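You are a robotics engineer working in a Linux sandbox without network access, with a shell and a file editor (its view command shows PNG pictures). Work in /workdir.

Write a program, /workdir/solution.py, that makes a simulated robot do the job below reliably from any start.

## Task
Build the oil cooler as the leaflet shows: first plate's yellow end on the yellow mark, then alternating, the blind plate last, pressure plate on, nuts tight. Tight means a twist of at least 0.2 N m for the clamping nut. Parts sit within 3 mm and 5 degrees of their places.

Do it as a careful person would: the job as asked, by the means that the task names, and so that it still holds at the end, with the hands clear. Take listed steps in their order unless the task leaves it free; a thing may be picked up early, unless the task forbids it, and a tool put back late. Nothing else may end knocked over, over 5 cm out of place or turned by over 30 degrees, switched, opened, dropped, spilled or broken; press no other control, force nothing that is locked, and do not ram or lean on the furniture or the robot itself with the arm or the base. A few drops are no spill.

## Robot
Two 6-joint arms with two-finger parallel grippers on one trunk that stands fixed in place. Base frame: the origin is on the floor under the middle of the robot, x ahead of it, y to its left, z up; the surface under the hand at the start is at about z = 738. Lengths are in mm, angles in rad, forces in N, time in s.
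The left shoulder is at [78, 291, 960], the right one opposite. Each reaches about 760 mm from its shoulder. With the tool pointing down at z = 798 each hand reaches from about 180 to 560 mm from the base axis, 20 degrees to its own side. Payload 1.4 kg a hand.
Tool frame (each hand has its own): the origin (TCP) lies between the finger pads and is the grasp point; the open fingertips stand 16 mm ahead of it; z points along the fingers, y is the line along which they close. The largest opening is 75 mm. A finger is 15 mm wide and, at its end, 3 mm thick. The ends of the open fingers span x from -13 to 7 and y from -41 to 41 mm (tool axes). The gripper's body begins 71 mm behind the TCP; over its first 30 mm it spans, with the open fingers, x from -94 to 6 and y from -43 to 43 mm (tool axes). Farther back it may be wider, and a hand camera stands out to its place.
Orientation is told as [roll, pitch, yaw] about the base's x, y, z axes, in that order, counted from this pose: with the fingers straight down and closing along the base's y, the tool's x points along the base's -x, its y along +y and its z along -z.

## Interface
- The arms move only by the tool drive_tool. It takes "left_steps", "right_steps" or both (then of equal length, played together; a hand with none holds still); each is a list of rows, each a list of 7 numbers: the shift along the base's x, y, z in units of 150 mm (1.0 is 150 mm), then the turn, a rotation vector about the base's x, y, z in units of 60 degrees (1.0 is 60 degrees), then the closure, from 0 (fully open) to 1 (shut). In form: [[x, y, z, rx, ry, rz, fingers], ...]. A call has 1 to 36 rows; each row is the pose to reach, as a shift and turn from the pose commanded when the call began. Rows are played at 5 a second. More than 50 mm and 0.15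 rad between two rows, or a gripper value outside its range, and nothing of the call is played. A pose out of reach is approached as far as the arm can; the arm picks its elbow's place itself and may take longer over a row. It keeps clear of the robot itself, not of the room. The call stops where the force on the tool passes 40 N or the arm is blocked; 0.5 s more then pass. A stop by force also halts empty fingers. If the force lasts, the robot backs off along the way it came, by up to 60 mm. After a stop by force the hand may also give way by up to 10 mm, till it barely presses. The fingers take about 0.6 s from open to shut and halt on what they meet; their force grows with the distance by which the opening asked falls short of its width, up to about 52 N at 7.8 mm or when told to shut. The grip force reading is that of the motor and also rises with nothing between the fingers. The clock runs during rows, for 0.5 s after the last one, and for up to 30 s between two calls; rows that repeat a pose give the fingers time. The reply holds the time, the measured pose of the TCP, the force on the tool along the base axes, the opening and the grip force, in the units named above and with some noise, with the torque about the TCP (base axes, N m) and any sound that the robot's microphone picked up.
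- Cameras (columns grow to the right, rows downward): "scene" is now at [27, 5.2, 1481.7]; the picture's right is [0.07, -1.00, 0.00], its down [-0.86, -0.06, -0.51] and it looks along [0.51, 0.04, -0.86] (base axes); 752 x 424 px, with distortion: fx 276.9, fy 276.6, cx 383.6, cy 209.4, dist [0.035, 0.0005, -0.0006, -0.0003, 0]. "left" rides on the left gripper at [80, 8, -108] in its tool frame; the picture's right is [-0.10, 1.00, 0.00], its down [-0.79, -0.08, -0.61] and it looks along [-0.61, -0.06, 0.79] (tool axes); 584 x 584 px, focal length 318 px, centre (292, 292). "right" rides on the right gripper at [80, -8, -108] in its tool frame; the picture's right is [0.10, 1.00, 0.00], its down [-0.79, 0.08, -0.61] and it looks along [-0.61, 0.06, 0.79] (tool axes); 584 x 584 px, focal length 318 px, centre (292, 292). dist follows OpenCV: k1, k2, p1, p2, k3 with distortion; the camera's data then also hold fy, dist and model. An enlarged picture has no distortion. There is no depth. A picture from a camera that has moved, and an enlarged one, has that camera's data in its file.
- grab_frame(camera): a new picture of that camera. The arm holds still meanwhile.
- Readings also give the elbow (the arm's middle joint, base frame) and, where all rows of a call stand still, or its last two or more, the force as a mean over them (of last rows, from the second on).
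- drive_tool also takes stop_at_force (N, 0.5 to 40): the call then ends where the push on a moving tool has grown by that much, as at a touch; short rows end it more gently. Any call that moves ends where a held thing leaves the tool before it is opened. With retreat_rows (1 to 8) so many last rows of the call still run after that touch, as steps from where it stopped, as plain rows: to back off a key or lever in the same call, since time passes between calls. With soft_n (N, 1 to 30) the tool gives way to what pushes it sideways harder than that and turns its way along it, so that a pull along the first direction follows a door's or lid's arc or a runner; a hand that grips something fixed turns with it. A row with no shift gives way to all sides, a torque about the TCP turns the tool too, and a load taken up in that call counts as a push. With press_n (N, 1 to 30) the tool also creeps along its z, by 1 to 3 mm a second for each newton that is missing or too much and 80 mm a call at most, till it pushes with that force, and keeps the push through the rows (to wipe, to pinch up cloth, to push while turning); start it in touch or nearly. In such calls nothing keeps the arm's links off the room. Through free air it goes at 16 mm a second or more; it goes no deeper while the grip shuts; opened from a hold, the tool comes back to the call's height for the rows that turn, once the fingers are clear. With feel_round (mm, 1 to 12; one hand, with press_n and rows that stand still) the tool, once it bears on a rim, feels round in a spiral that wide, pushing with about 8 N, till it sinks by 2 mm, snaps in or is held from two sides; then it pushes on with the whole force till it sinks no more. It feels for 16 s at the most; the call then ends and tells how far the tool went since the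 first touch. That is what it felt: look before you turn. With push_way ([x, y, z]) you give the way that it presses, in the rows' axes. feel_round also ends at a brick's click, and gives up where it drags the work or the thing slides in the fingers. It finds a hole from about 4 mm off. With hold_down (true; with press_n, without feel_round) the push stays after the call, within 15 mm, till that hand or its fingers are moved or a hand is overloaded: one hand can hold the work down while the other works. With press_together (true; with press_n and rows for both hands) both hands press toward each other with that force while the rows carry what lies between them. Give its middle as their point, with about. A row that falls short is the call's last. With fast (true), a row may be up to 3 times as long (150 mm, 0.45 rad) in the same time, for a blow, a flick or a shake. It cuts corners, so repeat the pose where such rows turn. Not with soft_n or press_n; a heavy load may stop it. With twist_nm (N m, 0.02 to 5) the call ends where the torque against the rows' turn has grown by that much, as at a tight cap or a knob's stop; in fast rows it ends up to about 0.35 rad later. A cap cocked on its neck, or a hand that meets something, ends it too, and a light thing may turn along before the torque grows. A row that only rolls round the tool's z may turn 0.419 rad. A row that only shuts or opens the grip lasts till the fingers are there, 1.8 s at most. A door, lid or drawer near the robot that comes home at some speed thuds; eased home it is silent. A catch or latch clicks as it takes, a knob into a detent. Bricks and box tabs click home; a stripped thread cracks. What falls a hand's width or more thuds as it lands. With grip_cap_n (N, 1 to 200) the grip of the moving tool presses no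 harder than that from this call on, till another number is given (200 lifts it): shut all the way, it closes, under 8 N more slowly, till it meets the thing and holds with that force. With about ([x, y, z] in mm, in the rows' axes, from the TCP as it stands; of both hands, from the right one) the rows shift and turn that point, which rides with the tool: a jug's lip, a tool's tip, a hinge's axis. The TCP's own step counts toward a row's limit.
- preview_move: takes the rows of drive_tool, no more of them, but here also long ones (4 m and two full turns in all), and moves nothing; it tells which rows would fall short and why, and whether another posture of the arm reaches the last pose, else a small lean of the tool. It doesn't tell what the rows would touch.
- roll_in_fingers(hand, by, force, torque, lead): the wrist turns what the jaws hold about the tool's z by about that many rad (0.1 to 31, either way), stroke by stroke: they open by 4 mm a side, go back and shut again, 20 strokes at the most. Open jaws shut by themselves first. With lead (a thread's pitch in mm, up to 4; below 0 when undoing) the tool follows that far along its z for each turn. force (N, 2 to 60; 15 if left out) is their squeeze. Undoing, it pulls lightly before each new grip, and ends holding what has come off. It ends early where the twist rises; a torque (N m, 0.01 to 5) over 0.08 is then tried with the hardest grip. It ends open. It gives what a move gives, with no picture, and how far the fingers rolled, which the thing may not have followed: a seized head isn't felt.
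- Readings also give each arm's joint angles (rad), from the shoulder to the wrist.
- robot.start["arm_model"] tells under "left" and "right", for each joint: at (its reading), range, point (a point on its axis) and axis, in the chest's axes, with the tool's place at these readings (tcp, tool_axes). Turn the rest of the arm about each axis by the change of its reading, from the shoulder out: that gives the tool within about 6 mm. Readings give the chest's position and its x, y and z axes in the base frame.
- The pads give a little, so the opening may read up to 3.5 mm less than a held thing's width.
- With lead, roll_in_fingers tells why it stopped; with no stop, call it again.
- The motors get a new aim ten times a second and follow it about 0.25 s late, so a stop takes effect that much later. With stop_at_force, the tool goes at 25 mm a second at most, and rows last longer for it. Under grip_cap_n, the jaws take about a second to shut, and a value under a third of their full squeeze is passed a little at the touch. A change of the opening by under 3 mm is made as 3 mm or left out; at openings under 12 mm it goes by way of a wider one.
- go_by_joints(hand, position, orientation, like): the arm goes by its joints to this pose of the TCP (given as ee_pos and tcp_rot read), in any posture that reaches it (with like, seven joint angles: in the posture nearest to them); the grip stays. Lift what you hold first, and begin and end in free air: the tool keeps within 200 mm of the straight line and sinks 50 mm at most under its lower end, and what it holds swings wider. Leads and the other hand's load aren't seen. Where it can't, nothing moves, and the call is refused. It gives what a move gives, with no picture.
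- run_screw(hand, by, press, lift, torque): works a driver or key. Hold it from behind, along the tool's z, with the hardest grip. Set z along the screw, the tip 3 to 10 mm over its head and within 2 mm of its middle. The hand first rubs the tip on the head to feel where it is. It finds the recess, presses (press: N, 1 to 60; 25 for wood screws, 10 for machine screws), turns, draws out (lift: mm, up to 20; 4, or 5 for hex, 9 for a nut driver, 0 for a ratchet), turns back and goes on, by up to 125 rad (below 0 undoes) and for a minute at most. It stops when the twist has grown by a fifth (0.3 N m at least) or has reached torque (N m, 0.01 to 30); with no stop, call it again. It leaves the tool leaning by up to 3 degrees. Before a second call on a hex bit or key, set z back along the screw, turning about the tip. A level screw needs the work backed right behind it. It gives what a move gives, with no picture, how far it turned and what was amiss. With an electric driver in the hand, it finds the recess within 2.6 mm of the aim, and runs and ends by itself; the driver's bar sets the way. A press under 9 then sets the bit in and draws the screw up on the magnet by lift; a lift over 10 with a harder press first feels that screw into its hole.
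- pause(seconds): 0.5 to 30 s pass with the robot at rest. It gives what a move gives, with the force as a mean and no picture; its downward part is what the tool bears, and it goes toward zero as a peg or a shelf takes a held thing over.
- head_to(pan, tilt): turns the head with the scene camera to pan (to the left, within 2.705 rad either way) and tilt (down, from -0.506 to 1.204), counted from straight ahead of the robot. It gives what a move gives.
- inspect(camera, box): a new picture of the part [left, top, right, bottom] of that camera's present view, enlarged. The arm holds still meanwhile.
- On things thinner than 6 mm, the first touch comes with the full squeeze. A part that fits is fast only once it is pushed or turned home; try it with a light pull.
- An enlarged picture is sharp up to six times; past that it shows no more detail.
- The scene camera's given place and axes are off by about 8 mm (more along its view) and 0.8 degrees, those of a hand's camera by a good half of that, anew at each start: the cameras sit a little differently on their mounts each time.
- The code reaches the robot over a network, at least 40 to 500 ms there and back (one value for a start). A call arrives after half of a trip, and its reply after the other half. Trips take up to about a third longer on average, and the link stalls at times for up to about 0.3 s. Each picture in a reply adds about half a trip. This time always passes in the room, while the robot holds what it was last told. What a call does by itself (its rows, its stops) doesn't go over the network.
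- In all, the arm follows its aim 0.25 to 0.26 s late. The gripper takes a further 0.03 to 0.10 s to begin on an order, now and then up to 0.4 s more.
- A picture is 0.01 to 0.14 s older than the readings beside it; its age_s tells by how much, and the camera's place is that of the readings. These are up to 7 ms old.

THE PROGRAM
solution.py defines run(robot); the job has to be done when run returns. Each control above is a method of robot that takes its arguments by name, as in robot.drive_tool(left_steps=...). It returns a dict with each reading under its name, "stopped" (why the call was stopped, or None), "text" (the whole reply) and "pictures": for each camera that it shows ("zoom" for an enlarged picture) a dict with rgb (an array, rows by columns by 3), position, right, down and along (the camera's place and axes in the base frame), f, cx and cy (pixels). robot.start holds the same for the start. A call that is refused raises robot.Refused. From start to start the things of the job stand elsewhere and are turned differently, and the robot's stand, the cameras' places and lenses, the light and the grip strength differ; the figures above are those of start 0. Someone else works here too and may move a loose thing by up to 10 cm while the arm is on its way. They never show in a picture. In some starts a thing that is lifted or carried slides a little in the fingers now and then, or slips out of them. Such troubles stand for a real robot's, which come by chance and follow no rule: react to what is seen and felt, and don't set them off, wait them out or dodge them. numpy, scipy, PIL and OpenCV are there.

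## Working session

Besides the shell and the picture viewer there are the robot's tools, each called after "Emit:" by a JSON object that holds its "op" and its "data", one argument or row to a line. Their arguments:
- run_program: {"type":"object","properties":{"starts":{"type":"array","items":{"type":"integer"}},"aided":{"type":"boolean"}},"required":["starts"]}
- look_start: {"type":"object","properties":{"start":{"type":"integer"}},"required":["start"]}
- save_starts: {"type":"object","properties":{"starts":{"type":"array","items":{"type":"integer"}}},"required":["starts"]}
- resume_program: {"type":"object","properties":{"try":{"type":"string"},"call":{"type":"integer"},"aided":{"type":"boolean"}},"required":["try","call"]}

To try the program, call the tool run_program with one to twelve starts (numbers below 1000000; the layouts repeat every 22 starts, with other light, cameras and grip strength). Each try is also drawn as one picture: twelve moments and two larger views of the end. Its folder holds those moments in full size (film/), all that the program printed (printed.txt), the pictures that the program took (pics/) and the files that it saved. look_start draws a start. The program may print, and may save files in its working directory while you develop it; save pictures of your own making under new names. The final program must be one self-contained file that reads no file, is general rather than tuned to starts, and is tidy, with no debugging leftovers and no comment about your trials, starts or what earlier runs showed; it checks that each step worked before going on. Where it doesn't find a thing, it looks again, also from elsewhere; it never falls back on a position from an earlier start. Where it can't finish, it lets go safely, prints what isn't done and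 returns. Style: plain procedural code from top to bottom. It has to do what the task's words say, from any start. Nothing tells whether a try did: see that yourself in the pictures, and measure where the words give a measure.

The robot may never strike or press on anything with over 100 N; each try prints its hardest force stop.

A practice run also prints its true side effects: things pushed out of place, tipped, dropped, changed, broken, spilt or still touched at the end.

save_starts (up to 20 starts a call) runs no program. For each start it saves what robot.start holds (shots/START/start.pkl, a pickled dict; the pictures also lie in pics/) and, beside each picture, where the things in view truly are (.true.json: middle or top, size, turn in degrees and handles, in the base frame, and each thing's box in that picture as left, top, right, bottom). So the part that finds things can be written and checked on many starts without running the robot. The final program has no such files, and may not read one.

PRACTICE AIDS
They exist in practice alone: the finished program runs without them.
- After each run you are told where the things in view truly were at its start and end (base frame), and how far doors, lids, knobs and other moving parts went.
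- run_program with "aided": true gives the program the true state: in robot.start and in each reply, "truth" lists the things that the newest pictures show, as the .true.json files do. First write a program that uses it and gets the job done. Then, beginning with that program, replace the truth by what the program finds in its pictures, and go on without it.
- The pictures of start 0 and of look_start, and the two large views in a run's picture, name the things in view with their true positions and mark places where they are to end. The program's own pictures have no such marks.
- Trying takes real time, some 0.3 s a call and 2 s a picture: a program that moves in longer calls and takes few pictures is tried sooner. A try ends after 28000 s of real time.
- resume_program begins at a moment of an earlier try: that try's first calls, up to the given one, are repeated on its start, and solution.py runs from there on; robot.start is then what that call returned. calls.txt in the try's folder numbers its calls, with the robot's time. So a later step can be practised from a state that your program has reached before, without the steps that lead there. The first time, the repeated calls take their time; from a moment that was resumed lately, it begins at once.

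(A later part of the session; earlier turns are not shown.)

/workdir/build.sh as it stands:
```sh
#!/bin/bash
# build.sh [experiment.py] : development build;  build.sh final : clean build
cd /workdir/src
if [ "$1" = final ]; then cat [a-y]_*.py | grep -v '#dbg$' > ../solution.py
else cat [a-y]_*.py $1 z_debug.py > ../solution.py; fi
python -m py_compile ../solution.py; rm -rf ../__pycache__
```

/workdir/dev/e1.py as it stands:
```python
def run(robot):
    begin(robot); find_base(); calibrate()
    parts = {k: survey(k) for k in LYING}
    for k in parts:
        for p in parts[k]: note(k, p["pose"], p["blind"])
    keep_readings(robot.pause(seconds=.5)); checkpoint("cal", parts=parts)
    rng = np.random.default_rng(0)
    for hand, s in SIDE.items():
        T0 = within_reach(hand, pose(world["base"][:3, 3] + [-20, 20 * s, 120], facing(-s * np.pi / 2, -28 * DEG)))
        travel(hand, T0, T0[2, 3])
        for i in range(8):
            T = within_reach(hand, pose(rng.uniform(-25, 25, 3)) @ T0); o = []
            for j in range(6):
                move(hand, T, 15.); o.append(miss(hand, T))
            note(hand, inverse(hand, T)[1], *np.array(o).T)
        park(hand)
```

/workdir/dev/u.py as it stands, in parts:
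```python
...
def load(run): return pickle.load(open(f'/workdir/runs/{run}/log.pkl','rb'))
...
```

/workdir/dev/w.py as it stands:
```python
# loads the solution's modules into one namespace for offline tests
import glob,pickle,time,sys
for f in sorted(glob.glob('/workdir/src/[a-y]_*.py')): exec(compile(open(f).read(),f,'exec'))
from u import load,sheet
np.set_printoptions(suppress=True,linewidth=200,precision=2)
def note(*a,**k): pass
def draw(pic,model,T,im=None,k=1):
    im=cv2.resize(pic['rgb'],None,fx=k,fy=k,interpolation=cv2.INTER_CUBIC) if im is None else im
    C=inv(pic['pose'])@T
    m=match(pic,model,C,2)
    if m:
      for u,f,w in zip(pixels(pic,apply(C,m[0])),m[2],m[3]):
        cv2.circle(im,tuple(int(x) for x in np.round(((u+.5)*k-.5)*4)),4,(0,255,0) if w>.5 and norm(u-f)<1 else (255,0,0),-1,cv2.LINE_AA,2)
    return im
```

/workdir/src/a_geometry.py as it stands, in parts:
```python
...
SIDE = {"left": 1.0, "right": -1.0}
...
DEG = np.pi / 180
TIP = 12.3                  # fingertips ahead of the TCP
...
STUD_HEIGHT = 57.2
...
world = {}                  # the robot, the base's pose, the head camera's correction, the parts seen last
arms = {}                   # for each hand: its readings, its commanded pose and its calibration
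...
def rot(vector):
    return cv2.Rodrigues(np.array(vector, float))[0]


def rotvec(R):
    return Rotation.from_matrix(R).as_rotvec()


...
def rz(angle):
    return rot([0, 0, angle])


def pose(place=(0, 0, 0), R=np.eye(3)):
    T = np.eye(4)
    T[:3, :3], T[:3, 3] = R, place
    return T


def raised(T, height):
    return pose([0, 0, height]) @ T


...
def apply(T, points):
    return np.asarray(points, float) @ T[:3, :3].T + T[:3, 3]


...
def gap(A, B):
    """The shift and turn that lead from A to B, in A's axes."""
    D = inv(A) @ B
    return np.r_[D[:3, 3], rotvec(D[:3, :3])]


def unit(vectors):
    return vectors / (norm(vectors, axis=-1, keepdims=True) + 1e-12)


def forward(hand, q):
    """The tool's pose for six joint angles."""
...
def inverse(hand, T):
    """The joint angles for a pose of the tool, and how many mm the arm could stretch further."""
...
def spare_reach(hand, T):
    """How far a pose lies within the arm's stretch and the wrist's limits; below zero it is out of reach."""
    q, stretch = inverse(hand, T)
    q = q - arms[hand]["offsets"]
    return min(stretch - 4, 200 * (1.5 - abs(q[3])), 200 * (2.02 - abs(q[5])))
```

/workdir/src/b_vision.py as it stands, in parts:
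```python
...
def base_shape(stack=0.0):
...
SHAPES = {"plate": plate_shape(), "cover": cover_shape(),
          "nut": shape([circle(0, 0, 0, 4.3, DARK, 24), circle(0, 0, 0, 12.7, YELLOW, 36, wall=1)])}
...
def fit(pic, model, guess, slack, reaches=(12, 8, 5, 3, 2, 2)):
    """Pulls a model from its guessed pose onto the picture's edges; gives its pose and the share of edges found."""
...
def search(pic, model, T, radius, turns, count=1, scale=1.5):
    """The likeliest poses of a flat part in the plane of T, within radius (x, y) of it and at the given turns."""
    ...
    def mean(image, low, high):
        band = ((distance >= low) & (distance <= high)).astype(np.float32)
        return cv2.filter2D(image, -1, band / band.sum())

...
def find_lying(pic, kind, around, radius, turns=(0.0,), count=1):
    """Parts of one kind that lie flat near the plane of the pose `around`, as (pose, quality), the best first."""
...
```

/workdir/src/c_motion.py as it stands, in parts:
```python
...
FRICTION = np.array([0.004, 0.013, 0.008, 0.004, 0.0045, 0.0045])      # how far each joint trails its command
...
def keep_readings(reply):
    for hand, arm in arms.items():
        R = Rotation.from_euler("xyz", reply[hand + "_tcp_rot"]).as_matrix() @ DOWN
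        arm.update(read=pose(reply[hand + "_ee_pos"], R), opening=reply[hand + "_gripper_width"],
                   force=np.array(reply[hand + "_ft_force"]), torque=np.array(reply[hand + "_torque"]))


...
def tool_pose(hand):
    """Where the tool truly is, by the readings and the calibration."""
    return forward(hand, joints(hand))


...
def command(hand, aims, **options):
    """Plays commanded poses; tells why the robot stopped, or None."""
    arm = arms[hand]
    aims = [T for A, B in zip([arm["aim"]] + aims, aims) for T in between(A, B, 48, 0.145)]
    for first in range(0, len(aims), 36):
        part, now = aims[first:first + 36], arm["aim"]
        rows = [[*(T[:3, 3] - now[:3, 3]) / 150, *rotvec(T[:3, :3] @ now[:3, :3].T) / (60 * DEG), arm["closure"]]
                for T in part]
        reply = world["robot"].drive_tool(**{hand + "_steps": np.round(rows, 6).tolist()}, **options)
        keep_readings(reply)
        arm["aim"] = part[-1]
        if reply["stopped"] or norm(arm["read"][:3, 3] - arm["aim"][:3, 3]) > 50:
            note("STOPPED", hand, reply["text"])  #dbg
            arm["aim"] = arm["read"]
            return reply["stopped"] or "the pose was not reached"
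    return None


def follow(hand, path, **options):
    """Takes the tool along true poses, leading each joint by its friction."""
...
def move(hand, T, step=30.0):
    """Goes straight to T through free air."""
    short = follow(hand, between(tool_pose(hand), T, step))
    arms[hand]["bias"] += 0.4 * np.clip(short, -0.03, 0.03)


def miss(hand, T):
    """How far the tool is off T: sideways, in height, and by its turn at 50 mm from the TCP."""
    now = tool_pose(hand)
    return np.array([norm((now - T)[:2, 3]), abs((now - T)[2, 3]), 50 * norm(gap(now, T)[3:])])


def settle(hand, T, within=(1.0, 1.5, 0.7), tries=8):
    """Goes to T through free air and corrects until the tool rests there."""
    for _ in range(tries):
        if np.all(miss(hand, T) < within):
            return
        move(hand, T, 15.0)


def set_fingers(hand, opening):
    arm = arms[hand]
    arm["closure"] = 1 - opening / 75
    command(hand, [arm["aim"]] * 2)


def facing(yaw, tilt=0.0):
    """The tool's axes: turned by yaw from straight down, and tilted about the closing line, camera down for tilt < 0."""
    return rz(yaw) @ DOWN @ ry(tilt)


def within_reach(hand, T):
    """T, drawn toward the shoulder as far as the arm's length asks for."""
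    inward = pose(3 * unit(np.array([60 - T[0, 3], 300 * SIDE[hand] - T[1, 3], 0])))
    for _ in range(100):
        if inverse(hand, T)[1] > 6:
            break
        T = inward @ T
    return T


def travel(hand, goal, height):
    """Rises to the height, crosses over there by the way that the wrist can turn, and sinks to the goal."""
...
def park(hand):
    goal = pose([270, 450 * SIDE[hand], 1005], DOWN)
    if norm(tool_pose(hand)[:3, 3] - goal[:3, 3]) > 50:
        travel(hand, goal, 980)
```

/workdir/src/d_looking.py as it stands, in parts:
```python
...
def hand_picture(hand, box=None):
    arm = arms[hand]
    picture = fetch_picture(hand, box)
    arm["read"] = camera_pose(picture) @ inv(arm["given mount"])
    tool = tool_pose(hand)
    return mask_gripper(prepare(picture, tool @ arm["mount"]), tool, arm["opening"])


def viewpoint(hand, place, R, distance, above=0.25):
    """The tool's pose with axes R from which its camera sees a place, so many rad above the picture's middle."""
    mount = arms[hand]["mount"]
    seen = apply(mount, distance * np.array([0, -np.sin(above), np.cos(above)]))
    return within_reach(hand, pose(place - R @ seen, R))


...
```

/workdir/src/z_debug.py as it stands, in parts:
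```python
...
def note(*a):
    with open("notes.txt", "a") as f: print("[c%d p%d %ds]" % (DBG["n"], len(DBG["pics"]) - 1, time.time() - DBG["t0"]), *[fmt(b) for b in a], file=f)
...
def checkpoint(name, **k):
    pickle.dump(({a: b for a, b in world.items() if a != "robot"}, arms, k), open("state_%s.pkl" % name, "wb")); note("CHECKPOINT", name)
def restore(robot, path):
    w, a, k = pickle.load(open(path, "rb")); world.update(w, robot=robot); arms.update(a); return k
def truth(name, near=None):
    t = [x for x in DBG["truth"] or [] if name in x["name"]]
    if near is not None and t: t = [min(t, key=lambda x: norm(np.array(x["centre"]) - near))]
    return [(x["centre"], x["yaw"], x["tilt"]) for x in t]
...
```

View /workdir/dev/a.png

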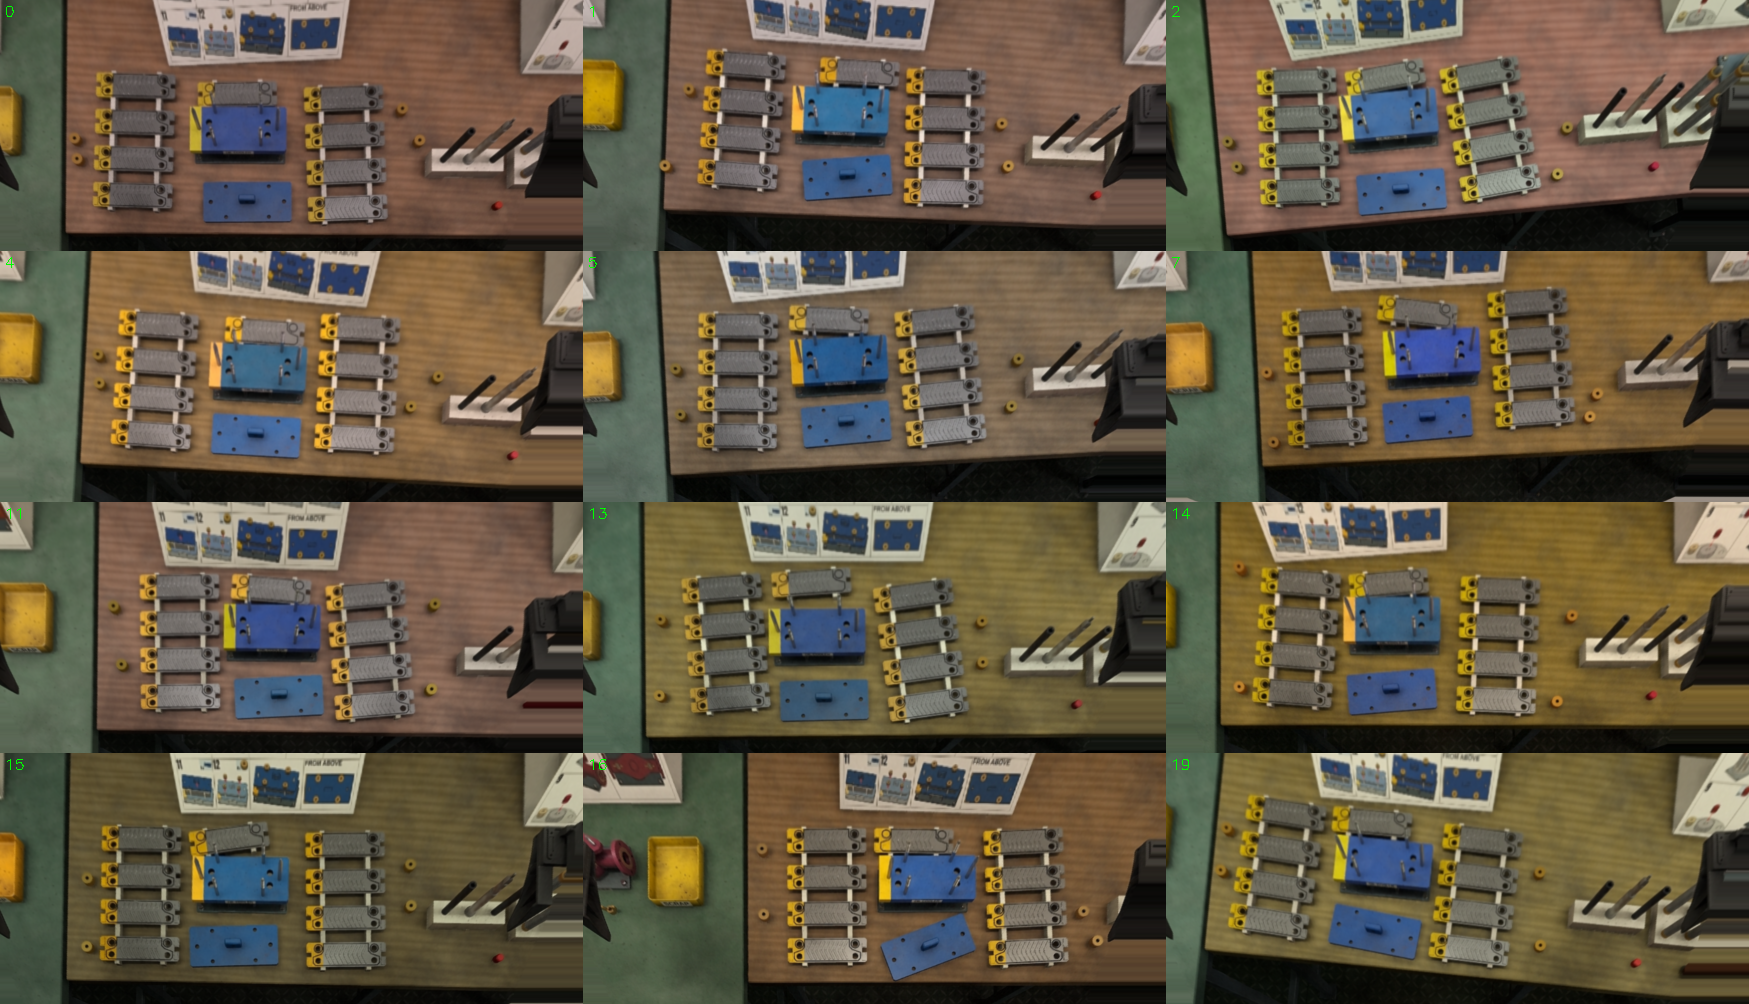

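```bash
cd /workdir/src; cat > /workdir/dev/rep.py <<'E'
def rep(f,*pairs):
    f='/workdir/src/'+f if not f.startswith('/') else f
    s=open(f).read()
    for a,b in zip(pairs[::2],pairs[1::2]):
        assert s.count(a)==1,(s.count(a),a)
        s=s.replace(a,b)
    open(f,'w').write(s)
def repdef(f,name,new):
    import re
    f='/workdir/src/'+f
    s=open(f).read()
    m=re.search(r'^def '+name+r'\(.*?(?=^\S|\Z)(?<=\n\n)',s,re.S|re.M);assert m,name
    old=m.group(0);tail=old[len(old.rstrip('\n')):]
    open(f,'w').write(s[:m.start()]+(new.strip('\n')+tail if new else '')+s[m.end():])
E
cd ../dev; python - <<'E'
from rep import *
repdef('c_motion.py','within_reach','''
def within_reach(hand, T, pivot=None):
    """T, drawn toward the shoulder and leaned about the pivot as far as the arm's length and the wrist ask for."""
    inward = unit(np.array([60 - T[0, 3], 300 * SIDE[hand] - T[1, 3], 0]))
    for _ in range(150):
        q, stretch = inverse(hand, T)
        if q[3] - arms[hand]["offsets"][3] > 1.48:
            about = pose(T[:3, 3] if pivot is None else pivot)
            T = about @ pose(R=rot(DEG * np.cross([0, 0, 1], inward))) @ inv(about) @ T
        elif stretch < 5:
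            T = pose(2 * inward) @ T
        else:
            break
    return T
''')
rep('a_geometry.py','min(stretch - 4, 200 * (1.5 - abs(q[3]))','min(stretch - 5, 200 * (1.48 - abs(q[3]))')
rep('d_looking.py','pose(place - R @ seen, R))','pose(place - R @ seen, R), place)')
rep('c_motion.py','''reply["stopped"] or norm(arm["read"][:3, 3] - arm["aim"][:3, 3]) > 50:''','''reply["stopped"] or "out of reach" in reply["text"]:''')
E
/workdir/build.sh ../dev/e1.py
```

```text
(no output)
```

Emit:
{"op": "run_program", "data": {
  "starts": [0],
  "aided": true
}}

```text
start 0: the program ran to its end; ended at 182 s after 142 calls; force stops 0; side effects: none; picture: runs/010_start0/film.png
truly, at the start (base frame, mm): channel plate middle [369.0, 332.0, 753.0], turned -91.0 degrees; channel plate middle [457.0, 331.0, 753.0], turned -91.0 degrees; channel plate middle [545.0, 330.0, 753.0], turned -91.0 degrees; channel plate middle [633.0, 328.0, 753.0], turned -91.0 degrees; channel plate middle [344.0, -184.0, 753.0], turned -87.0 degrees; channel plate middle [432.0, -180.0, 753.0], turned -87.0 degrees; channel plate middle [519.0, -176.0, 753.0], turned -87.0 degrees; channel plate middle [607.0, -172.0, 753.0], turned -87.0 degrees; blind plate middle [615.0, 84.0, 753.0], turned -89.0 degrees; pressure plate middle [360.0, 57.0, 754.0], turned -89.0 degrees; clamping nut middle [455.0, 468.0, 745.0], turned -85.0 degrees; clamping nut middle [505.0, 474.0, 745.0], turned -92.0 degrees; clamping nut middle [509.0, -356.0, 745.0], turned -89.0 degrees; clamping nut middle [584.0, -313.0, 745.0], turned -110.0 degrees; distance tube middle [452.0, -403.0, 820.0], turned -90.0 degrees; drive shaft middle [453.0, -461.0, 824.0], turned -90.0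 degrees
truly, at the end (base frame, mm): channel plate middle [369.0, 332.0, 753.0], turned -91.0 degrees; channel plate middle [457.0, 331.0, 753.0], turned -91.0 degrees; channel plate middle [545.0, 330.0, 753.0], turned -91.0 degrees; channel plate middle [633.0, 328.0, 753.0], turned -91.0 degrees; channel plate middle [344.0, -184.0, 753.0], turned -87.0 degrees; channel plate middle [432.0, -180.0, 753.0], turned -87.0 degrees; channel plate middle [519.0, -176.0, 753.0], turned -87.0 degrees; channel plate middle [607.0, -172.0, 753.0], turned -87.0 degrees; blind plate middle [615.0, 84.0, 753.0], turned -89.0 degrees; pressure plate middle [360.0, 57.0, 754.0], turned -89.0 degrees; clamping nut middle [455.0, 468.0, 745.0], turned -85.0 degrees; clamping nut middle [505.0, 474.0, 745.0], turned -92.0 degrees; clamping nut middle [509.0, -356.0, 745.0], turned -89.0 degrees; clamping nut middle [584.0, -313.0, 745.0], turned -110.0 degrees; distance tube middle [452.0, -403.0, 820.0], turned -90.0 degrees; drive shaft middle [453.0, -461.0, 824.0], turned -90.0 degrees
```

```bash
cd /workdir; cat runs/010_start*/notes.txt | cut -c1-330
```

```text
[c8 p3 6s] fingers left [ 3.47 -1.8  -0.04  0.   -0.   -0.  ] 0.92
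[c9 p4 6s] view left 0.90 [ 16.75 -18.41   0.08   0.01  -0.04  -0.03]
[c9 p4 6s] calibration 0.23 [507.75  68.14 796.65] (([ 0.02 -0.35 -0.1  -0.68 -1.83  1.25], [1.83 1.91 1.86], ([ 0.28 -0.04  0.01])), ([0. 0. 0. 0. 0. 0.], [ 0. -0.  0.], ()))
[c11 p5 8s] fingers left [ 3.51 -1.82 -0.13 -0.   -0.   -0.  ] 0.95
[c12 p6 8s] view left 0.84 [ 1.86  0.08 -0.27  0.   -0.    0.  ]
[c12 p6 8s] calibration 0.90 [505.77  68.81 797.49] (([ 0.14 -0.4  -0.18 -0.12 -1.85  1.31], [1.87 1.23 2.  ], ([-0.05 -0.01 -0.01], [-0.01 -0.03 -0.1 ])), ([0. 0. 0. 0. 0. 0.], [ 0. -0.  0.], ()))
[c14 p7 10s] view left 0.93 [-0.72  1.14  0.52  0.    0.01 -0.  ]
[c14 p7 10s] calibration 1.12 [506.36  67.77 797.79] (([ 0.34 -0.48 -0.11 -0.47 -1.66  1.56], [2.03 1.96 1.98], ([ 0.02  0.03 -0.02], [ 0.06  0.01 -0.11])), ([0. 0. 0. 0. 0. 0.], [ 0. -0.  0.], ()))
[c16 p8 12s] view left 0.94 [-3.09  0.47  1.22 -0.   -0.   -0.  ]
[c16 p8 12s] calibration 1.87 [506.6   67.57 797.67] (([ 0.11 -0.37 -0.44 -0.25 -1.86  1.6 ], [2.12 1.43 2.69], ([ 0.12 -0.23  0.93], [ 0.16 -0.25  0.83])), ([0. 0. 0. 0. 0. 0.], [ 0. -0.  0.], ()))
[c18 p9 15s] view left 0.93 [ 2.02 -0.73 -0.55  0.    0.    0.  ]
[c18 p9 15s] calibration 1.79 [506.36  68.56 798.14] (([ 0.1  -0.4  -0.6  -0.03 -1.83  1.52], [2.05 0.52 2.67], ([ 0.75 -0.22  1.39], [ 0.79 -0.23  1.3 ])), ([0. 0. 0. 0. 0. 0.], [ 0. -0.  0.], ()))
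[c21 p10 18s] fingers right [ 0.83 -2.77  4.95 -0.   -0.01  0.  ] 0.94
[c22 p11 19s] view right 0.89 [ 9.49  0.55 -3.21  0.02 -0.02 -0.02]
[c22 p11 19s] calibration 1.80 [506.74  69.26 797.84] (([ 0.   -0.39 -0.56 -0.07 -1.84  1.48], [2.04 0.5  2.67], ([ 0.76 -0.22  1.4 ], [ 0.8  -0.24  1.31])), ([-0.18 -0.46 -0.11  1.1   0.98 -1.53], [ 2.2   3.35 -3.08], ([ 0.07 -0.06  0.3 ])))
[c24 p12 20s] fingers right [ 0.8  -2.88  4.99 -0.   -0.01 -0.  ] 0.92
[c25 p13 21s] view right 0.89 [-1.09  0.81  0.5   0.    0.   -0.  ]
[c25 p13 21s] calibration 1.78 [506.74  68.91 797.33] (([ 0.04 -0.38 -0.47 -0.18 -1.83  1.54], [2.05 0.47 2.71], ([ 0.77 -0.22  1.45], [ 0.81 -0.24  1.36])), ([-0.34 -0.52  0.26  0.88  0.77 -1.61], [ 2.37  3.53 -3.19], ([0.06 0.08 0.13], [ 0.02 -0.03  0.17])))
[c27 p14 23s] view right 0.92 [-0.67  0.51 -0.47  0.01 -0.   -0.  ]
[c27 p14 23s] calibration 1.80 [507.13  70.11 798.31] (([-0.1  -0.41 -0.63  0.01 -1.83  1.51], [2.05 0.53 2.66], ([ 0.75 -0.21  1.38], [ 0.78 -0.23  1.28])), ([-0.24 -0.7   0.35  0.65  0.71 -1.78], [ 2.61  4.5  -2.79], ([-0.33  0.01  0.28], [-0.36 -0.09  0.31])))
[c29 p15 25s] view right 0.95 [ 1.83  0.69  1.39 -0.01 -0.   -0.  ]
[c29 p15 25s] calibration 1.76 [507.77  70.06 796.58] (([-0.11 -0.36 -0.36 -0.35 -1.8   1.76], [2.09 0.44 2.78], ([ 0.77 -0.23  1.54], [ 0.81 -0.25  1.45])), ([-0.5  -0.45  0.22  0.62  0.5  -2.02], [ 2.4   4.1  -2.41], ([-0.33  0.21  0.76], [-0.37  0.1   0.8 ])))
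[c31 p16 28s] view right 0.91 [-2.36 -2.68 -0.28  0.   -0.   -0.  ]
[c31 p16 28s] calibration 1.92 [507.89  69.43 794.93] (([-0.05 -0.3  -0.1  -0.66 -1.79  1.82], [2.1  0.33 2.86], ([ 0.81 -0.25  1.67], [ 0.85 -0.27  1.58])), ([-0.43 -0.52  0.55  0.42  0.56 -2.2 ], [ 2.65  2.75 -2.28], ([0.51 0.03 1.58], [ 0.47 -0.07  1.62])))
[c41 p25 41s] plate [616.83  75.28 757.59   0.02   0.02  90.96] True
[c41 p25 41s] plate [ 342.42 -190.12  759.43    0.05   -0.     92.23] False
[c41 p25 41s] plate [372.61 326.12 758.34  -0.03   0.06  88.54] False
[c41 p25 41s] plate [ 430.18 -186.72  759.47    0.06   -0.03   92.24] False
[c41 p25 41s] plate [460.47 323.82 758.33  -0.02   0.03  88.57] False
[c41 p25 41s] plate [ 518.17 -183.44  759.03    0.06   -0.04   92.25] False
[c41 p25 41s] plate [548.43 321.6  758.11  -0.02   0.01  88.56] False
[c41 p25 41s] plate [636.46 319.47 757.77  -0.     0.01  88.54] False
[c41 p25 41s] plate [ 606.17 -180.08  758.65    0.04   -0.02   92.26] False
[c41 p25 41s] cover [360.61  50.99 750.97  -0.02   0.03  90.47] False
[c41 p25 41s] nut [459.93 459.92 758.86  -0.05   0.04  -0.  ] False
[c41 p25 41s] nut [ 582.03 -321.24  758.87    0.03    0.03    0.  ] False
[c41 p25 41s] nut [509.1  465.97 758.86  -0.04   0.04   0.  ] False
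[c41 p25 41s] nut [ 506.27 -362.9   758.9     0.01    0.01   -0.  ] False
[c42 p25 42s] CHECKPOINT cal
[c49 p25 46s] left 46.88 [1.09 0.75 1.08 0.99 1.67 0.95] [0.39 0.02 1.01 2.7  0.29 0.28] [0.32 0.27 0.13 0.14 0.29 0.2 ]
[c55 p25 49s] left 62.79 [1.54 1.11 0.57 0.98 1.1  0.84] [0.41 0.18 0.01 0.09 0.01 1.31] [0.12 0.16 0.16 0.29 0.09 0.28]
[c61 p25 51s] left 44.53 [0.77 0.58 0.91 0.8  0.39 0.83] [1.82 2.98 0.63 0.11 0.8  1.19] [0.18 0.18 0.3  0.18 0.19 0.15]
[c67 p25 54s] left 41.42 [1.61 2.91 0.52 2.36 0.95 1.02] [1.22 1.44 0.11 3.12 0.6  0.61] [0.54 0.59 0.09 0.36 0.13 0.13]
[c73 p25 56s] left 20.25 [0.9  1.37 1.67 1.83 0.72 0.8 ] [0.36 1.47 3.26 0.55 0.48 0.06] [0.1  0.09 0.33 0.26 0.22 0.09]
[c79 p25 59s] left 65.03 [0.94 1.87 0.7  0.29 0.85 1.58] [0.11 0.24 0.47 0.57 0.51 0.52] [0.25 0.36 0.23 0.19 0.12 0.14]
[c85 p25 62s] left 64.25 [3.14 1.84 0.75 1.15 1.11 0.85] [0.4  2.96 1.48 3.24 0.32 0.68] [0.54 0.3  0.23 0.12 0.17 0.24]
[c91 p25 64s] left 62.52 [2.04 0.57 1.86 0.83 0.67 0.27] [0.94 0.22 0.92 1.21 2.88 0.72] [0.37 0.12 0.17 0.14 0.13 0.24]
[c99 p25 70s] right 6.78 [1.3  1.07 0.39 1.54 0.37 0.58] [6.16 4.34 2.63 0.95 4.23 3.04] [0.55 0.48 0.22 0.18 0.55 0.39]
[c105 p25 73s] right 5.16 [1.89 0.51 1.51 1.75 1.29 1.85] [4.74 1.45 0.57 0.77 1.77 0.48] [0.81 0.22 0.16 0.13 0.23 0.29]
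[c111 p25 75s] right 7.60 [1.41 0.71 0.86 2.17 0.91 1.87] [1.25 3.84 1.65 5.15 1.15 1.05] [0.29 0.38 0.22 0.38 0.14 0.19]
[c117 p25 78s] right 5.43 [2.54 2.12 1.95 3.41 1.22 1.75] [4.73 6.91 2.39 3.91 0.31 0.61] [0.42 0.62 0.52 0.62 0.23 0.28]
[c123 p25 80s] right 6.04 [1.2  1.48 2.88 1.48 1.04 1.  ] [7.39 6.89 4.88 4.51 1.67 0.78] [0.77 0.59 0.15 0.53 0.32 0.16]
[c129 p25 83s] right 12.82 [1.43 1.6  0.17 1.53 0.71 1.04] [3.98 3.72 1.11 1.78 3.61 6.76] [0.34 0.32 0.19 0.22 0.07 0.62]
[c135 p25 86s] right 8.02 [1.35 1.55 1.06 1.51 2.   1.07] [2.48 0.91 2.1  1.29 5.92 2.6 ] [0.25 0.32 0.16 0.2  0.43 0.16]
[c141 p25 88s] right 5.45 [1.03 1.11 0.47 0.99 1.41 2.05] [8.92 4.57 3.53 2.52 2.63 0.33] [0.82 0.46 0.24 0.41 0.33 0.21]
[c142 p25 90s] END 182.10
```

```bash
cd /workdir/dev; cat > t15.py <<'E'
from w import *
np.set_printoptions(precision=0,formatter={'float':lambda x:'%4.0f'%x})
D=pickle.load(open('../runs/010_start0/dbg.pkl','rb'))
def jac(h,q):
    T=forward(h,q);J=[]
    for d in np.eye(6):
        U=forward(h,q+d*1e-5);J.append(np.r_[(U-T)[:3,3]/1000,rotvec(U[:3,:3]@T[:3,:3].T)]/1e-5)
    return np.array(J)
A={h:[] for h in SIDE}
for t in D['trace']:
    if t['call']<43: continue
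    r=D['calls'][t['call']-1][2];h=t['hand']
    lag=t['q']+t['bias']+FRICTION*t['way']-t['end']
    tau=-jac(h,t['end'])@np.r_[r[h+'_ft_force'],r[h+'_torque']]
    A[h].append(np.r_[lag,tau])
    if 56<=t['call']<74 or 100<=t['call']<124: print(t['call'],t['n'],'want',(t['q']-t['start'])*1000,'left',(t['q']-t['end'])*1000,'lag',lag*1000,'bias',t['bias'][1:4]*1000,'tau',tau*[10,10,10,100,100,100])
for h in A:
    a=np.array(A[h])
    for j in range(6):
        p=np.polyfit(a[:,6+j],a[:,j],1);print(h,j,'K %.1f'%(1/p[0]),'off %.4f'%p[1],'res %.4f'%np.std(a[:,j]-np.polyval(p,a[:,6+j])),'dres %.4f'%np.std(np.diff(a[:,j]-np.polyval(p,a[:,6+j]))))
E
python t15.py
```

```text
56 3 want [ -13  146 -162   27   -4  -19] left [   1   -1   -5    4   -3    0] lag [  -3   14  -16   11   -5   -4] bias [   2   -3    4] tau [  -4  -10  -18 -138    7  -29]
57 1 want [   1   -1   -5    4   -3    0] left [  -2    0   12  -13   -3   -3] lag [  -1  -12   -1   -4   -7   -2] bias [   1   -5    5] tau [  -2   -7  -11  -77    3  -13]
58 1 want [  -2    0   12  -13   -3   -3] left [   3    2   -2    3    4   -1] lag [   0    3    6   -2   -1   -1] bias [   1   -0   -0] tau [   2    7    8   41    2    2]
59 1 want [   3    2   -2    3    4   -1] left [  -2   -2    4   -5   -0    0] lag [   5   12   -5   -0    6    1] bias [   1   -1    1] tau [   4    1   -4  -57  -14  -13]
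60 1 want [  -2   -2    4   -5   -0    0] left [   1   -3    2   -2   -1   -1] lag [  -2  -16   11   -7    1   -1] bias [   0    1   -1] tau [  -0   -5   -6  -33   -3   -2]
61 1 want [   1   -3    2   -2   -1   -1] left [  -1   -4    2   -0    1   -1] lag [   1  -18   12   -6    3   -1] bias [  -1    2   -2] tau [  -0   -9  -10  -47    0   -7]
62 3 want [ -22   75  -28  -39   -2  -24] left [   1   -1   -2   -2   -3   -6] lag [  -1   10   -8   -8   -2  -10] bias [  -3    3   -2] tau [  -6   -8  -13  -96    9  -22]
63 1 want [   1   -1   -2   -2   -3   -6] left [  -4    0    4    5    1    2] lag [   3  -16   -2   -2   -2   -4] bias [  -3    2   -3] tau [  -1   -9   -7  -27   -3   -3]
64 1 want [  -4    0    4    5    1    2] left [   1   -1    3   -3    1    3] lag [  -2   -4   14    0    3    3] bias [  -3    3   -1] tau [   0    4    7   51    4    7]
65 1 want [   1   -1    3   -3    1    3] left [  -3    1  -13    6   -1    2] lag [   2  -15   -1    0    1    1] bias [  -3    5   -2] tau [  -1   -6    0   39    5   14]
66 1 want [  -3    1  -13    6   -1    2] left [   2   -1   -0   -2   -1    1] lag [  -3    9   -9    3    1    1] bias [  -2   -1    1] tau [  -6   -9  -20 -167   13  -31]
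67 1 want [   2   -1   -0   -2   -1    1] left [  -2    3   -3    2    0   -0] lag [   3  -13   -4   -2    2   -1] bias [  -3   -1   -0] tau [   1   -3    2   43   -8   12]
68 4 want [  77   61 -248  151   15   86] left [  -1    8  -13    7    0   -0] lag [   3   19  -22   12    6    4] bias [  -2   -1    1] tau [  -4  -10  -17 -147    9  -19]
69 1 want [  -1    8  -13    7    0   -0] left [   2   -6   17  -10    1    2] lag [  -3    8    3   -2    2    1] bias [   1   -6    3] tau [   2    4    4   23   -1    3]
70 1 want [   2   -6   17  -10    1    2] left [  -1    3  -17    8   -1    0] lag [   3  -11   -9    3    1   -1] bias [  -1    1   -0] tau [   8    5   18  194  -17   32]
71 1 want [  -1    3  -17    8   -1    0] left [   4   -3    8   -8    0   -1] lag [  -1   10   -7   -1    2   -1] bias [   0   -6    3] tau [  -2   -6  -10  -85    2  -15]
72 1 want [   4   -3    8   -8    0   -1] left [  -0    2   -2    4    2    1] lag [   5  -12    3   -0    3   -0] bias [  -1   -3   -0] tau [   4    7   19  198  -14   40]
73 1 want [  -0    2   -2    4    2    1] left [   2    2   -3    3    1    1] lag [   3   15  -15    8    2    1] bias [  -0   -4    1] tau [  -4   -7  -14 -132    7  -24]
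100 2 want [   1   52  -40  -20   -1    0] left [   0   10   -2    8    0    2] lag [   0   16  -12    2    0    2] bias [  -6   -1   -2] tau [  -2  -15  -22 -218   -0  -28]
101 1 want [   0   10   -2    8    0    2] left [   1    4   -3    2    1    2] lag [   1   15  -13    7    0    2] bias [  -2   -2    1] tau [  -0   -6  -11 -127    0  -22]
102 1 want [   1    4   -3    2    1    2] left [  -3   -5   13   -8   -2   -0] lag [   1    7    1   -2   -2   -1] bias [  -1   -3    2] tau [  -0  -11  -16 -168   -2  -23]
103 1 want [  -3   -5   13   -8   -2   -0] left [   3   19  -40   22    0    0] lag [  -3    4  -31   17   -0   -0] bias [  -3    2   -1] tau [  -2   -6   -3   -3   -0    1]
104 1 want [   3   19  -40   22    0    0] left [  -2   -7   21  -13   -0    2] lag [   1   11    3   -1   -0    2] bias [   5  -10    8] tau [   0    4    5   38    5   -1]
105 1 want [  -2   -7   21  -13   -0    2] left [   3  -11   24  -20    0    2] lag [  -2  -22   31  -21    0    2] bias [   2   -2    2] tau [   8   10   15  153  -21   19]
106 2 want [  -1   12   85 -101   -1   -2] left [  -2    1   -7    1   -1   -3] lag [  -2   12    9   -8   -1   -3] bias [  -2    8   -5] tau [   0    8    4    5    5   -2]
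107 1 want [  -2    1   -7    1   -1   -3] left [  -1   -3   -9    6   -1   -4] lag [  -5    8  -12    1   -2   -4] bias [  -2    5   -5] tau [  -2   -6  -13 -144    6  -23]
108 1 want [  -1   -3   -9    6   -1   -4] left [   1    0    5   -4   -1   -3] lag [  -3  -15   -1   -5   -1   -3] bias [  -3    1   -5] tau [  -3   -8  -13 -123    7  -19]
109 1 want [   1    0    5   -4   -1   -3] left [  -3    5  -29   17   -0    0] lag [   1    2  -18    7   -0   -0] bias [  -3    4   -7] tau [  -2   -4   -6  -57    6  -13]
110 1 want [  -3    5  -29   17   -0    0] left [   1    6  -17   11   -2    1] lag [  -4   17  -33   15   -2    1] bias [  -3   -8    0] tau [  -3   -5   -4  -29    4   -3]
111 1 want [   1    6  -17   11   -2    1] left [  -3    4  -12   11    1   -1] lag [   0   16  -34   20   -4   -2] bias [  -0  -15    5] tau [  -1   -8  -17 -189   -1  -23]
112 1 want [   5   13  -65   52    3    7] left [   3  -21   60  -33    1    7] lag [   5   -7   32  -20    5   11] bias [   1  -19    9] tau [  -6   -6  -10 -115   19  -15]
113 1 want [   3  -21   60  -33    1    7] left [   2  -10   45  -25    2    5] lag [   6  -30   45  -32    2   12] bias [  -7   -7   -3] tau [   5  -10  -11  -89  -24   -6]
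114 1 want [   2  -10   45  -25    2    5] left [  -2    8   -8   12    1   -8] lag [   2  -16    5   -5    1    1] bias [ -11    5  -13] tau [   4    5   15  190  -11   32]
115 1 want [  -2    8   -8   12    1   -8] left [   4   -7   28   -9    1    2] lag [  -0   -2   21  -13    1   -1] bias [  -8    1   -8] tau [  -4  -10  -16 -178    7  -27]
116 1 want [   4   -7   28   -9    1    2] left [  -2    8  -18   16    0   -4] lag [   3  -16    2   -0    1   -1] bias [ -11   13  -12] tau [   4    5    5   35  -10    6]
117 1 want [  -2    8  -18   16    0   -4] left [   3   -1    4   -3    0   -2] lag [  -0    5    1   -4    1   -0] bias [  -8    5   -5] tau [   1   -9  -14 -149   -9  -19]
118 3 want [  43  -75   20   40   12   39] left [  -1   13    2   -0    3   -0] lag [   5   -8    1   -3    7    6] bias [  -8    7   -6] tau [  -6   -9  -17 -178   17  -24]
119 1 want [  -1   13    2   -0    3   -0] left [   1    6  -39   22    0   -3] lag [  -1   17  -23   16    6   -1] bias [  -3    8   -6] tau [   5    4    9   95   -9   16]
120 1 want [   1    6  -39   22    0   -3] left [  -2   -9   -3   14    2   -2] lag [   4    4  -16   12    3    0] bias [  -0   -4   -6] tau [   1    0    6   93   -4   15]
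121 1 want [  -2   -9   -3   14    2   -2] left [   1   -0   17   -6    1   -0] lag [  -2  -17    4   -3    3    2] bias [  -4   -6   -1] tau [   3    9   16  170   -3   23]
122 1 want [   1   -0   17   -6    1   -0] left [  -3   -2   -1   -2   -3    1] lag [   3   -6    8   -9   -2    3] bias [  -4    1   -3] tau [   4   -6   -5  -33  -17   -2]
123 1 want [  -3   -2   -1   -2   -3    1] left [   1    1   -5    4   -2   -1] lag [  -2  -16   -4   -4   -5    1] bias [  -4    1   -4] tau [   3   -4    2   53  -13    8]
left 0 K 602.9 off 0.0008 res 0.0025 dres 0.0038
left 1 K -279.0 off -0.0034 res 0.0115 dres 0.0182
left 2 K 274.0 off -0.0015 res 0.0075 dres 0.0086
left 3 K -1831.1 off 0.0009 res 0.0059 dres 0.0076
left 4 K 714.9 off 0.0004 res 0.0039 dres 0.0039
left 5 K -584.4 off -0.0019 res 0.0031 dres 0.0035
right 0 K 639.4 off -0.0008 res 0.0027 dres 0.0035
right 1 K -369.1 off -0.0029 res 0.0133 dres 0.0194
right 2 K 1487.6 off 0.0018 res 0.0170 dres 0.0218
right 3 K 8625.2 off -0.0032 res 0.0107 dres 0.0135
right 4 K 416.5 off -0.0002 res 0.0028 dres 0.0029
right 5 K -3074.4 off 0.0005 res 0.0033 dres 0.0039
```

```bash
cd /workdir; sed -n 40,44p runs/010_start0/calls.txt | cut -c1-200; cat > dev/e2.py <<'E'
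def run(robot):
    restore(robot, "/workdir/runs/010_start0/state_cal.pkl")
    rng = np.random.default_rng(0)
    for hand, s in SIDE.items():
        arm = arms[hand]
        T0 = within_reach(hand, pose(world["base"][:3, 3] + [-20, 20 * s, 120], facing(-s * np.pi / 2, -28 * DEG)))
        travel(hand, T0, T0[2, 3])
        q = inverse(hand, T0)[0] - arm["offsets"]
        for name, seq in (("A", (1.1, 1.1, -.95, -.95, .8, .8, 0)), ("B", (1.4, -1.2, 1, -.8, .6, 0)), ("C", [1.4 * (-.92) ** k for k in range(11)] + [0])):
            for jump in (0, 1):
                o = []
                for i in range(8):
                    if jump: command(hand, [within_reach(hand, pose(rng.uniform(-15, 15, 3)) @ forward(hand, q))])
                    command(hand, [forward(hand, q + a * FRICTION * [1, 1, -1, 1, 1, 1]) for a in seq])
                    T = tool_pose(hand); o.append(np.r_[(T - T0)[:3, 3], gap(T0, T)[3:] * 1000])
                note(hand, round(inverse(hand, T0)[1]), name, jump, np.mean(o, 0), np.std(o, 0))
        park(hand)
E
./build.sh ../dev/e2.py
```

```text
40 63.8 s inspect
41 64.4 s inspect
42 66.0 s pause
43 69.9 s drive_tool
44 71.1 s drive_tool
```

Emit:
{"op": "resume_program", "data": {
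  "try": "010_start0",
  "call": 42,
  "aided": true
}}

```text
start 0: the program ran to its end; ended at 365 s after 148 calls; force stops 0; side effects: none; picture: runs/011_start0/film.png
truly, at the start (base frame, mm): channel plate middle [369.0, 332.0, 753.0], turned -91.0 degrees; channel plate middle [457.0, 331.0, 753.0], turned -91.0 degrees; channel plate middle [545.0, 330.0, 753.0], turned -91.0 degrees; channel plate middle [633.0, 328.0, 753.0], turned -91.0 degrees; channel plate middle [344.0, -184.0, 753.0], turned -87.0 degrees; channel plate middle [432.0, -180.0, 753.0], turned -87.0 degrees; channel plate middle [519.0, -176.0, 753.0], turned -87.0 degrees; channel plate middle [607.0, -172.0, 753.0], turned -87.0 degrees; blind plate middle [615.0, 84.0, 753.0], turned -89.0 degrees; pressure plate middle [360.0, 57.0, 754.0], turned -89.0 degrees; clamping nut middle [455.0, 468.0, 745.0], turned -85.0 degrees; clamping nut middle [505.0, 474.0, 745.0], turned -92.0 degrees; clamping nut middle [509.0, -356.0, 745.0], turned -89.0 degrees; clamping nut middle [584.0, -313.0, 745.0], turned -110.0 degrees; distance tube middle [452.0, -403.0, 820.0], turned -90.0 degrees; drive shaft middle [453.0, -461.0, 824.0], turned -90.0 degrees
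truly, at the end (base frame, mm): channel plate middle [369.0, 332.0, 753.0], turned -91.0 degrees; channel plate middle [457.0, 331.0, 753.0], turned -91.0 degrees; channel plate middle [545.0, 330.0, 753.0], turned -91.0 degrees; channel plate middle [633.0, 328.0, 753.0], turned -91.0 degrees; channel plate middle [344.0, -184.0, 753.0], turned -87.0 degrees; channel plate middle [432.0, -180.0, 753.0], turned -87.0 degrees; channel plate middle [519.0, -176.0, 753.0], turned -87.0 degrees; channel plate middle [607.0, -172.0, 753.0], turned -87.0 degrees; blind plate middle [615.0, 84.0, 753.0], turned -89.0 degrees; pressure plate middle [360.0, 57.0, 754.0], turned -89.0 degrees; clamping nut middle [455.0, 468.0, 745.0], turned -85.0 degrees; clamping nut middle [505.0, 474.0, 745.0], turned -92.0 degrees; clamping nut middle [509.0, -356.0, 745.0], turned -89.0 degrees; clamping nut middle [584.0, -313.0, 745.0], turned -110.0 degrees; distance tube middle [452.0, -403.0, 820.0], turned -90.0 degrees; drive shaft middle [453.0, -461.0, 824.0], turned -90.0 degrees
```

```bash
cd /workdir; cat runs/011_*/notes.txt | cut -c1-330
```

```text
[c9 p-1 32s] left 47 A 0 [-0.42  0.24 -1.7   3.91  1.06 -2.21] [0.77 0.57 0.95 3.21 1.92 2.08]
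[c25 p-1 42s] left 47 A 1 [-0.02  0.39  0.02  0.05 -0.28 -2.99] [0.74 0.33 1.46 2.78 1.99 1.98]
[c33 p-1 47s] left 47 B 0 [-0.75  0.37 -2.09  4.94  1.21 -2.91] [0.27 0.42 0.86 1.54 1.93 1.29]
[c49 p-1 56s] left 47 B 1 [-0.35  0.74 -2.84  4.74  1.59 -5.28] [0.67 0.45 1.93 4.42 2.6  3.27]
[c57 p-1 67s] left 47 C 0 [ 0.05  0.11 -0.71  0.86 -1.53 -0.65] [0.51 0.49 0.98 2.73 1.99 2.12]
[c73 p-1 80s] left 47 C 1 [-0.1   0.34  0.12 -0.12 -0.92 -1.07] [0.45 0.69 1.41 4.55 1.1  1.33]
[c83 p-1 90s] right 6 A 0 [-0.15 -0.21 -0.96 -2.52  3.37 -0.59] [0.61 0.64 3.64 4.37 3.35 2.31]
[c99 p-1 99s] right 6 A 1 [-0.05 -0.2  -0.34 -2.93  1.36 -1.06] [1.04 0.67 3.01 4.41 3.27 1.73]
[c107 p-1 105s] right 6 B 0 [-0.11  0.1  -0.85 -2.57  2.06 -4.01] [0.51 0.59 3.62 3.67 3.55 2.73]
[c123 p-1 113s] right 6 B 1 [-0.21  0.21 -0.84 -1.1   2.8  -0.59] [1.04 0.37 2.33 4.01 3.15 1.6 ]
[c131 p-1 122s] right 6 C 0 [-0.57 -0.03 -1.46 -5.2   3.79 -1.58] [0.58 0.74 2.79 3.91 3.32 3.13]
[c147 p-1 134s] right 6 C 1 [-0.61 -0.1  -1.04 -3.42  2.72 -0.72] [0.65 0.57 2.01 2.59 1.49 2.15]
[c148 p-1 136s] END 364.60
```

```bash
cd /workdir; sed -i 's/+= 0.4 \* np.clip(short, -0.03, 0.03)/+= 0.15 * np.clip(short, -0.012, 0.012)/' src/c_motion.py; cat > dev/e3.py <<'E'
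def tips_at(place, R): return pose(place - R @ [1, 0, TIP], R)
def run(robot):
    parts = restore(robot, "/workdir/runs/010_start0/state_cal.pkl")["parts"]
    hand = "left"; arm = arms[hand]
    N = parts["nut"][0]["pose"]; R = facing(0)
    travel(hand, tips_at(N[:3, 3] + [-50, -30, 60], R), 900)
    pic = hand_picture(hand)
    P = find_lying(pic, "plate", parts["plate"][4]["pose"], (20, 20))[0]; note("plate", P, parts["plate"][4]["pose"])
    N[2, 3] = P[0][2, 3]
    N, q = find_lying(pic, "nut", N, (20, 20))[0]; note("nut", N, q)
    set_fingers(hand, 40)
    T = tips_at(N[:3, 3] + [-50, -15, -6], R); settle(hand, T)
    for k in range(1, 11):
        follow(hand, [raised(T, -2.5 * k)]); note("touch", 10 - 2.5 * k, apply(tool_pose(hand), [1, 0, TIP]) - [T[0, 3], T[1, 3], N[2, 3] - 16], gap(T, tool_pose(hand))[3:] / DEG, arm["force"])
    pic = hand_picture(hand); note("plate", find_lying(pic, "plate", parts["plate"][4]["pose"], (20, 20)))
    move(hand, raised(T, 25))
    settle(hand, tips_at(N[:3, 3] + [0, 0, 12], R))
    N, q = find_lying(hand_picture(hand), "nut", N, (20, 20))[0]; note("nut", N, q)
    T = tips_at(N[:3, 3] + [0, 0, -9], R); settle(hand, T); note(miss(hand, T))
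    set_fingers(hand, 0); note("opening", arm["opening"])
    held = inv(tool_pose(hand)) @ N; held[1, 3] = 0
    B = world["base"]; R = facing(-20 * DEG)
    S = lambda B, z: pose(apply(B, [52, 37, z]), rz(-20 * DEG))
    travel(hand, S(B, STUD_HEIGHT + 16 + 25) @ inv(held), 900)
    for z in (8, 6):
        pic = hand_picture(hand)
        Nn, q = fit(pic, SHAPES["nut"], tool_pose(hand) @ held, (3, 3, 3, .02, .02, .01), (4, 3, 2, 2)); note("held", held, inv(tool_pose(hand)) @ Nn, q)
        B, q = fit(pic, base_shape(), B, (10, 10, 10, .02, .02, .02)); note("base", B, q, truth("nut", B[:3, 3]))
        T = S(B, STUD_HEIGHT + 16 + z) @ inv(held); settle(hand, T, (.7, 1.5, .7)); note(spare_reach(hand, T), miss(hand, T))
    for z in range(3, -16, -3):
        follow(hand, [S(B, STUD_HEIGHT + 16 + z) @ inv(held)]); note("down", z, inv(S(B, STUD_HEIGHT + 16)) @ tool_pose(hand) @ held, arm["force"], truth("nut", B[:3, 3]))
    hand_picture(hand); keep_readings(robot.pause(seconds=.5))
    checkpoint("nut", held=held, B=B, parts=parts)
    for k in range(3):
        r = robot.roll_in_fingers(hand=hand, by=6.28, force=15, torque=0.3, lead=1.5); keep_readings(r); note([l for l in r["text"].split("\n") if not l.startswith(("right", "chest", "head"))])
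        hand_picture(hand); note(truth("nut", B[:3, 3]))
E
./build.sh ../dev/e3.py
```

```text
(no output)
```

Emit:
{"op": "resume_program", "data": {
  "try": "010_start0",
  "call": 42,
  "aided": true
}}

```text
start 0: the program ran to its end; ended at 324 s after 45 calls; force stops 0; side effects: none; picture: runs/012_start0/film.png
truly, at the start (base frame, mm): channel plate middle [369.0, 332.0, 753.0], turned -91.0 degrees; channel plate middle [457.0, 331.0, 753.0], turned -91.0 degrees; channel plate middle [545.0, 330.0, 753.0], turned -91.0 degrees; channel plate middle [633.0, 328.0, 753.0], turned -91.0 degrees; channel plate middle [344.0, -184.0, 753.0], turned -87.0 degrees; channel plate middle [432.0, -180.0, 753.0], turned -87.0 degrees; channel plate middle [519.0, -176.0, 753.0], turned -87.0 degrees; channel plate middle [607.0, -172.0, 753.0], turned -87.0 degrees; blind plate middle [615.0, 84.0, 753.0], turned -89.0 degrees; pressure plate middle [360.0, 57.0, 754.0], turned -89.0 degrees; clamping nut middle [455.0, 468.0, 745.0], turned -85.0 degrees; clamping nut middle [505.0, 474.0, 745.0], turned -92.0 degrees; clamping nut middle [509.0, -356.0, 745.0], turned -89.0 degrees; clamping nut middle [584.0, -313.0, 745.0], turned -110.0 degrees; distance tube middle [452.0, -403.0, 820.0], turned -90.0 degrees; drive shaft middle [453.0, -461.0, 824.0], turned -90.0 degrees
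truly, at the end (base frame, mm): channel plate middle [367.0, 332.0, 753.0], turned -89.0 degrees; channel plate middle [457.0, 331.0, 753.0], turned -91.0 degrees; channel plate middle [545.0, 330.0, 753.0], turned -91.0 degrees; channel plate middle [633.0, 328.0, 753.0], turned -91.0 degrees; channel plate middle [344.0, -184.0, 753.0], turned -87.0 degrees; channel plate middle [432.0, -180.0, 753.0], turned -87.0 degrees; channel plate middle [519.0, -176.0, 753.0], turned -87.0 degrees; channel plate middle [607.0, -172.0, 753.0], turned -87.0 degrees; blind plate middle [615.0, 84.0, 753.0], turned -89.0 degrees; pressure plate middle [360.0, 57.0, 754.0], turned -89.0 degrees; clamping nut middle [469.0, 129.0, 848.0], turned 145.0 degrees; clamping nut middle [509.0, -356.0, 745.0], turned -89.0 degrees; clamping nut middle [584.0, -313.0, 745.0], turned -110.0 degrees; plate rest middle [615.0, 84.0, 744.0], turned -89.0 degrees; plate rest middle [501.0, 330.0, 744.0], turned -91.0 degrees; distance tube middle [452.0, -403.0, 820.0], turned -90.0 degrees
```

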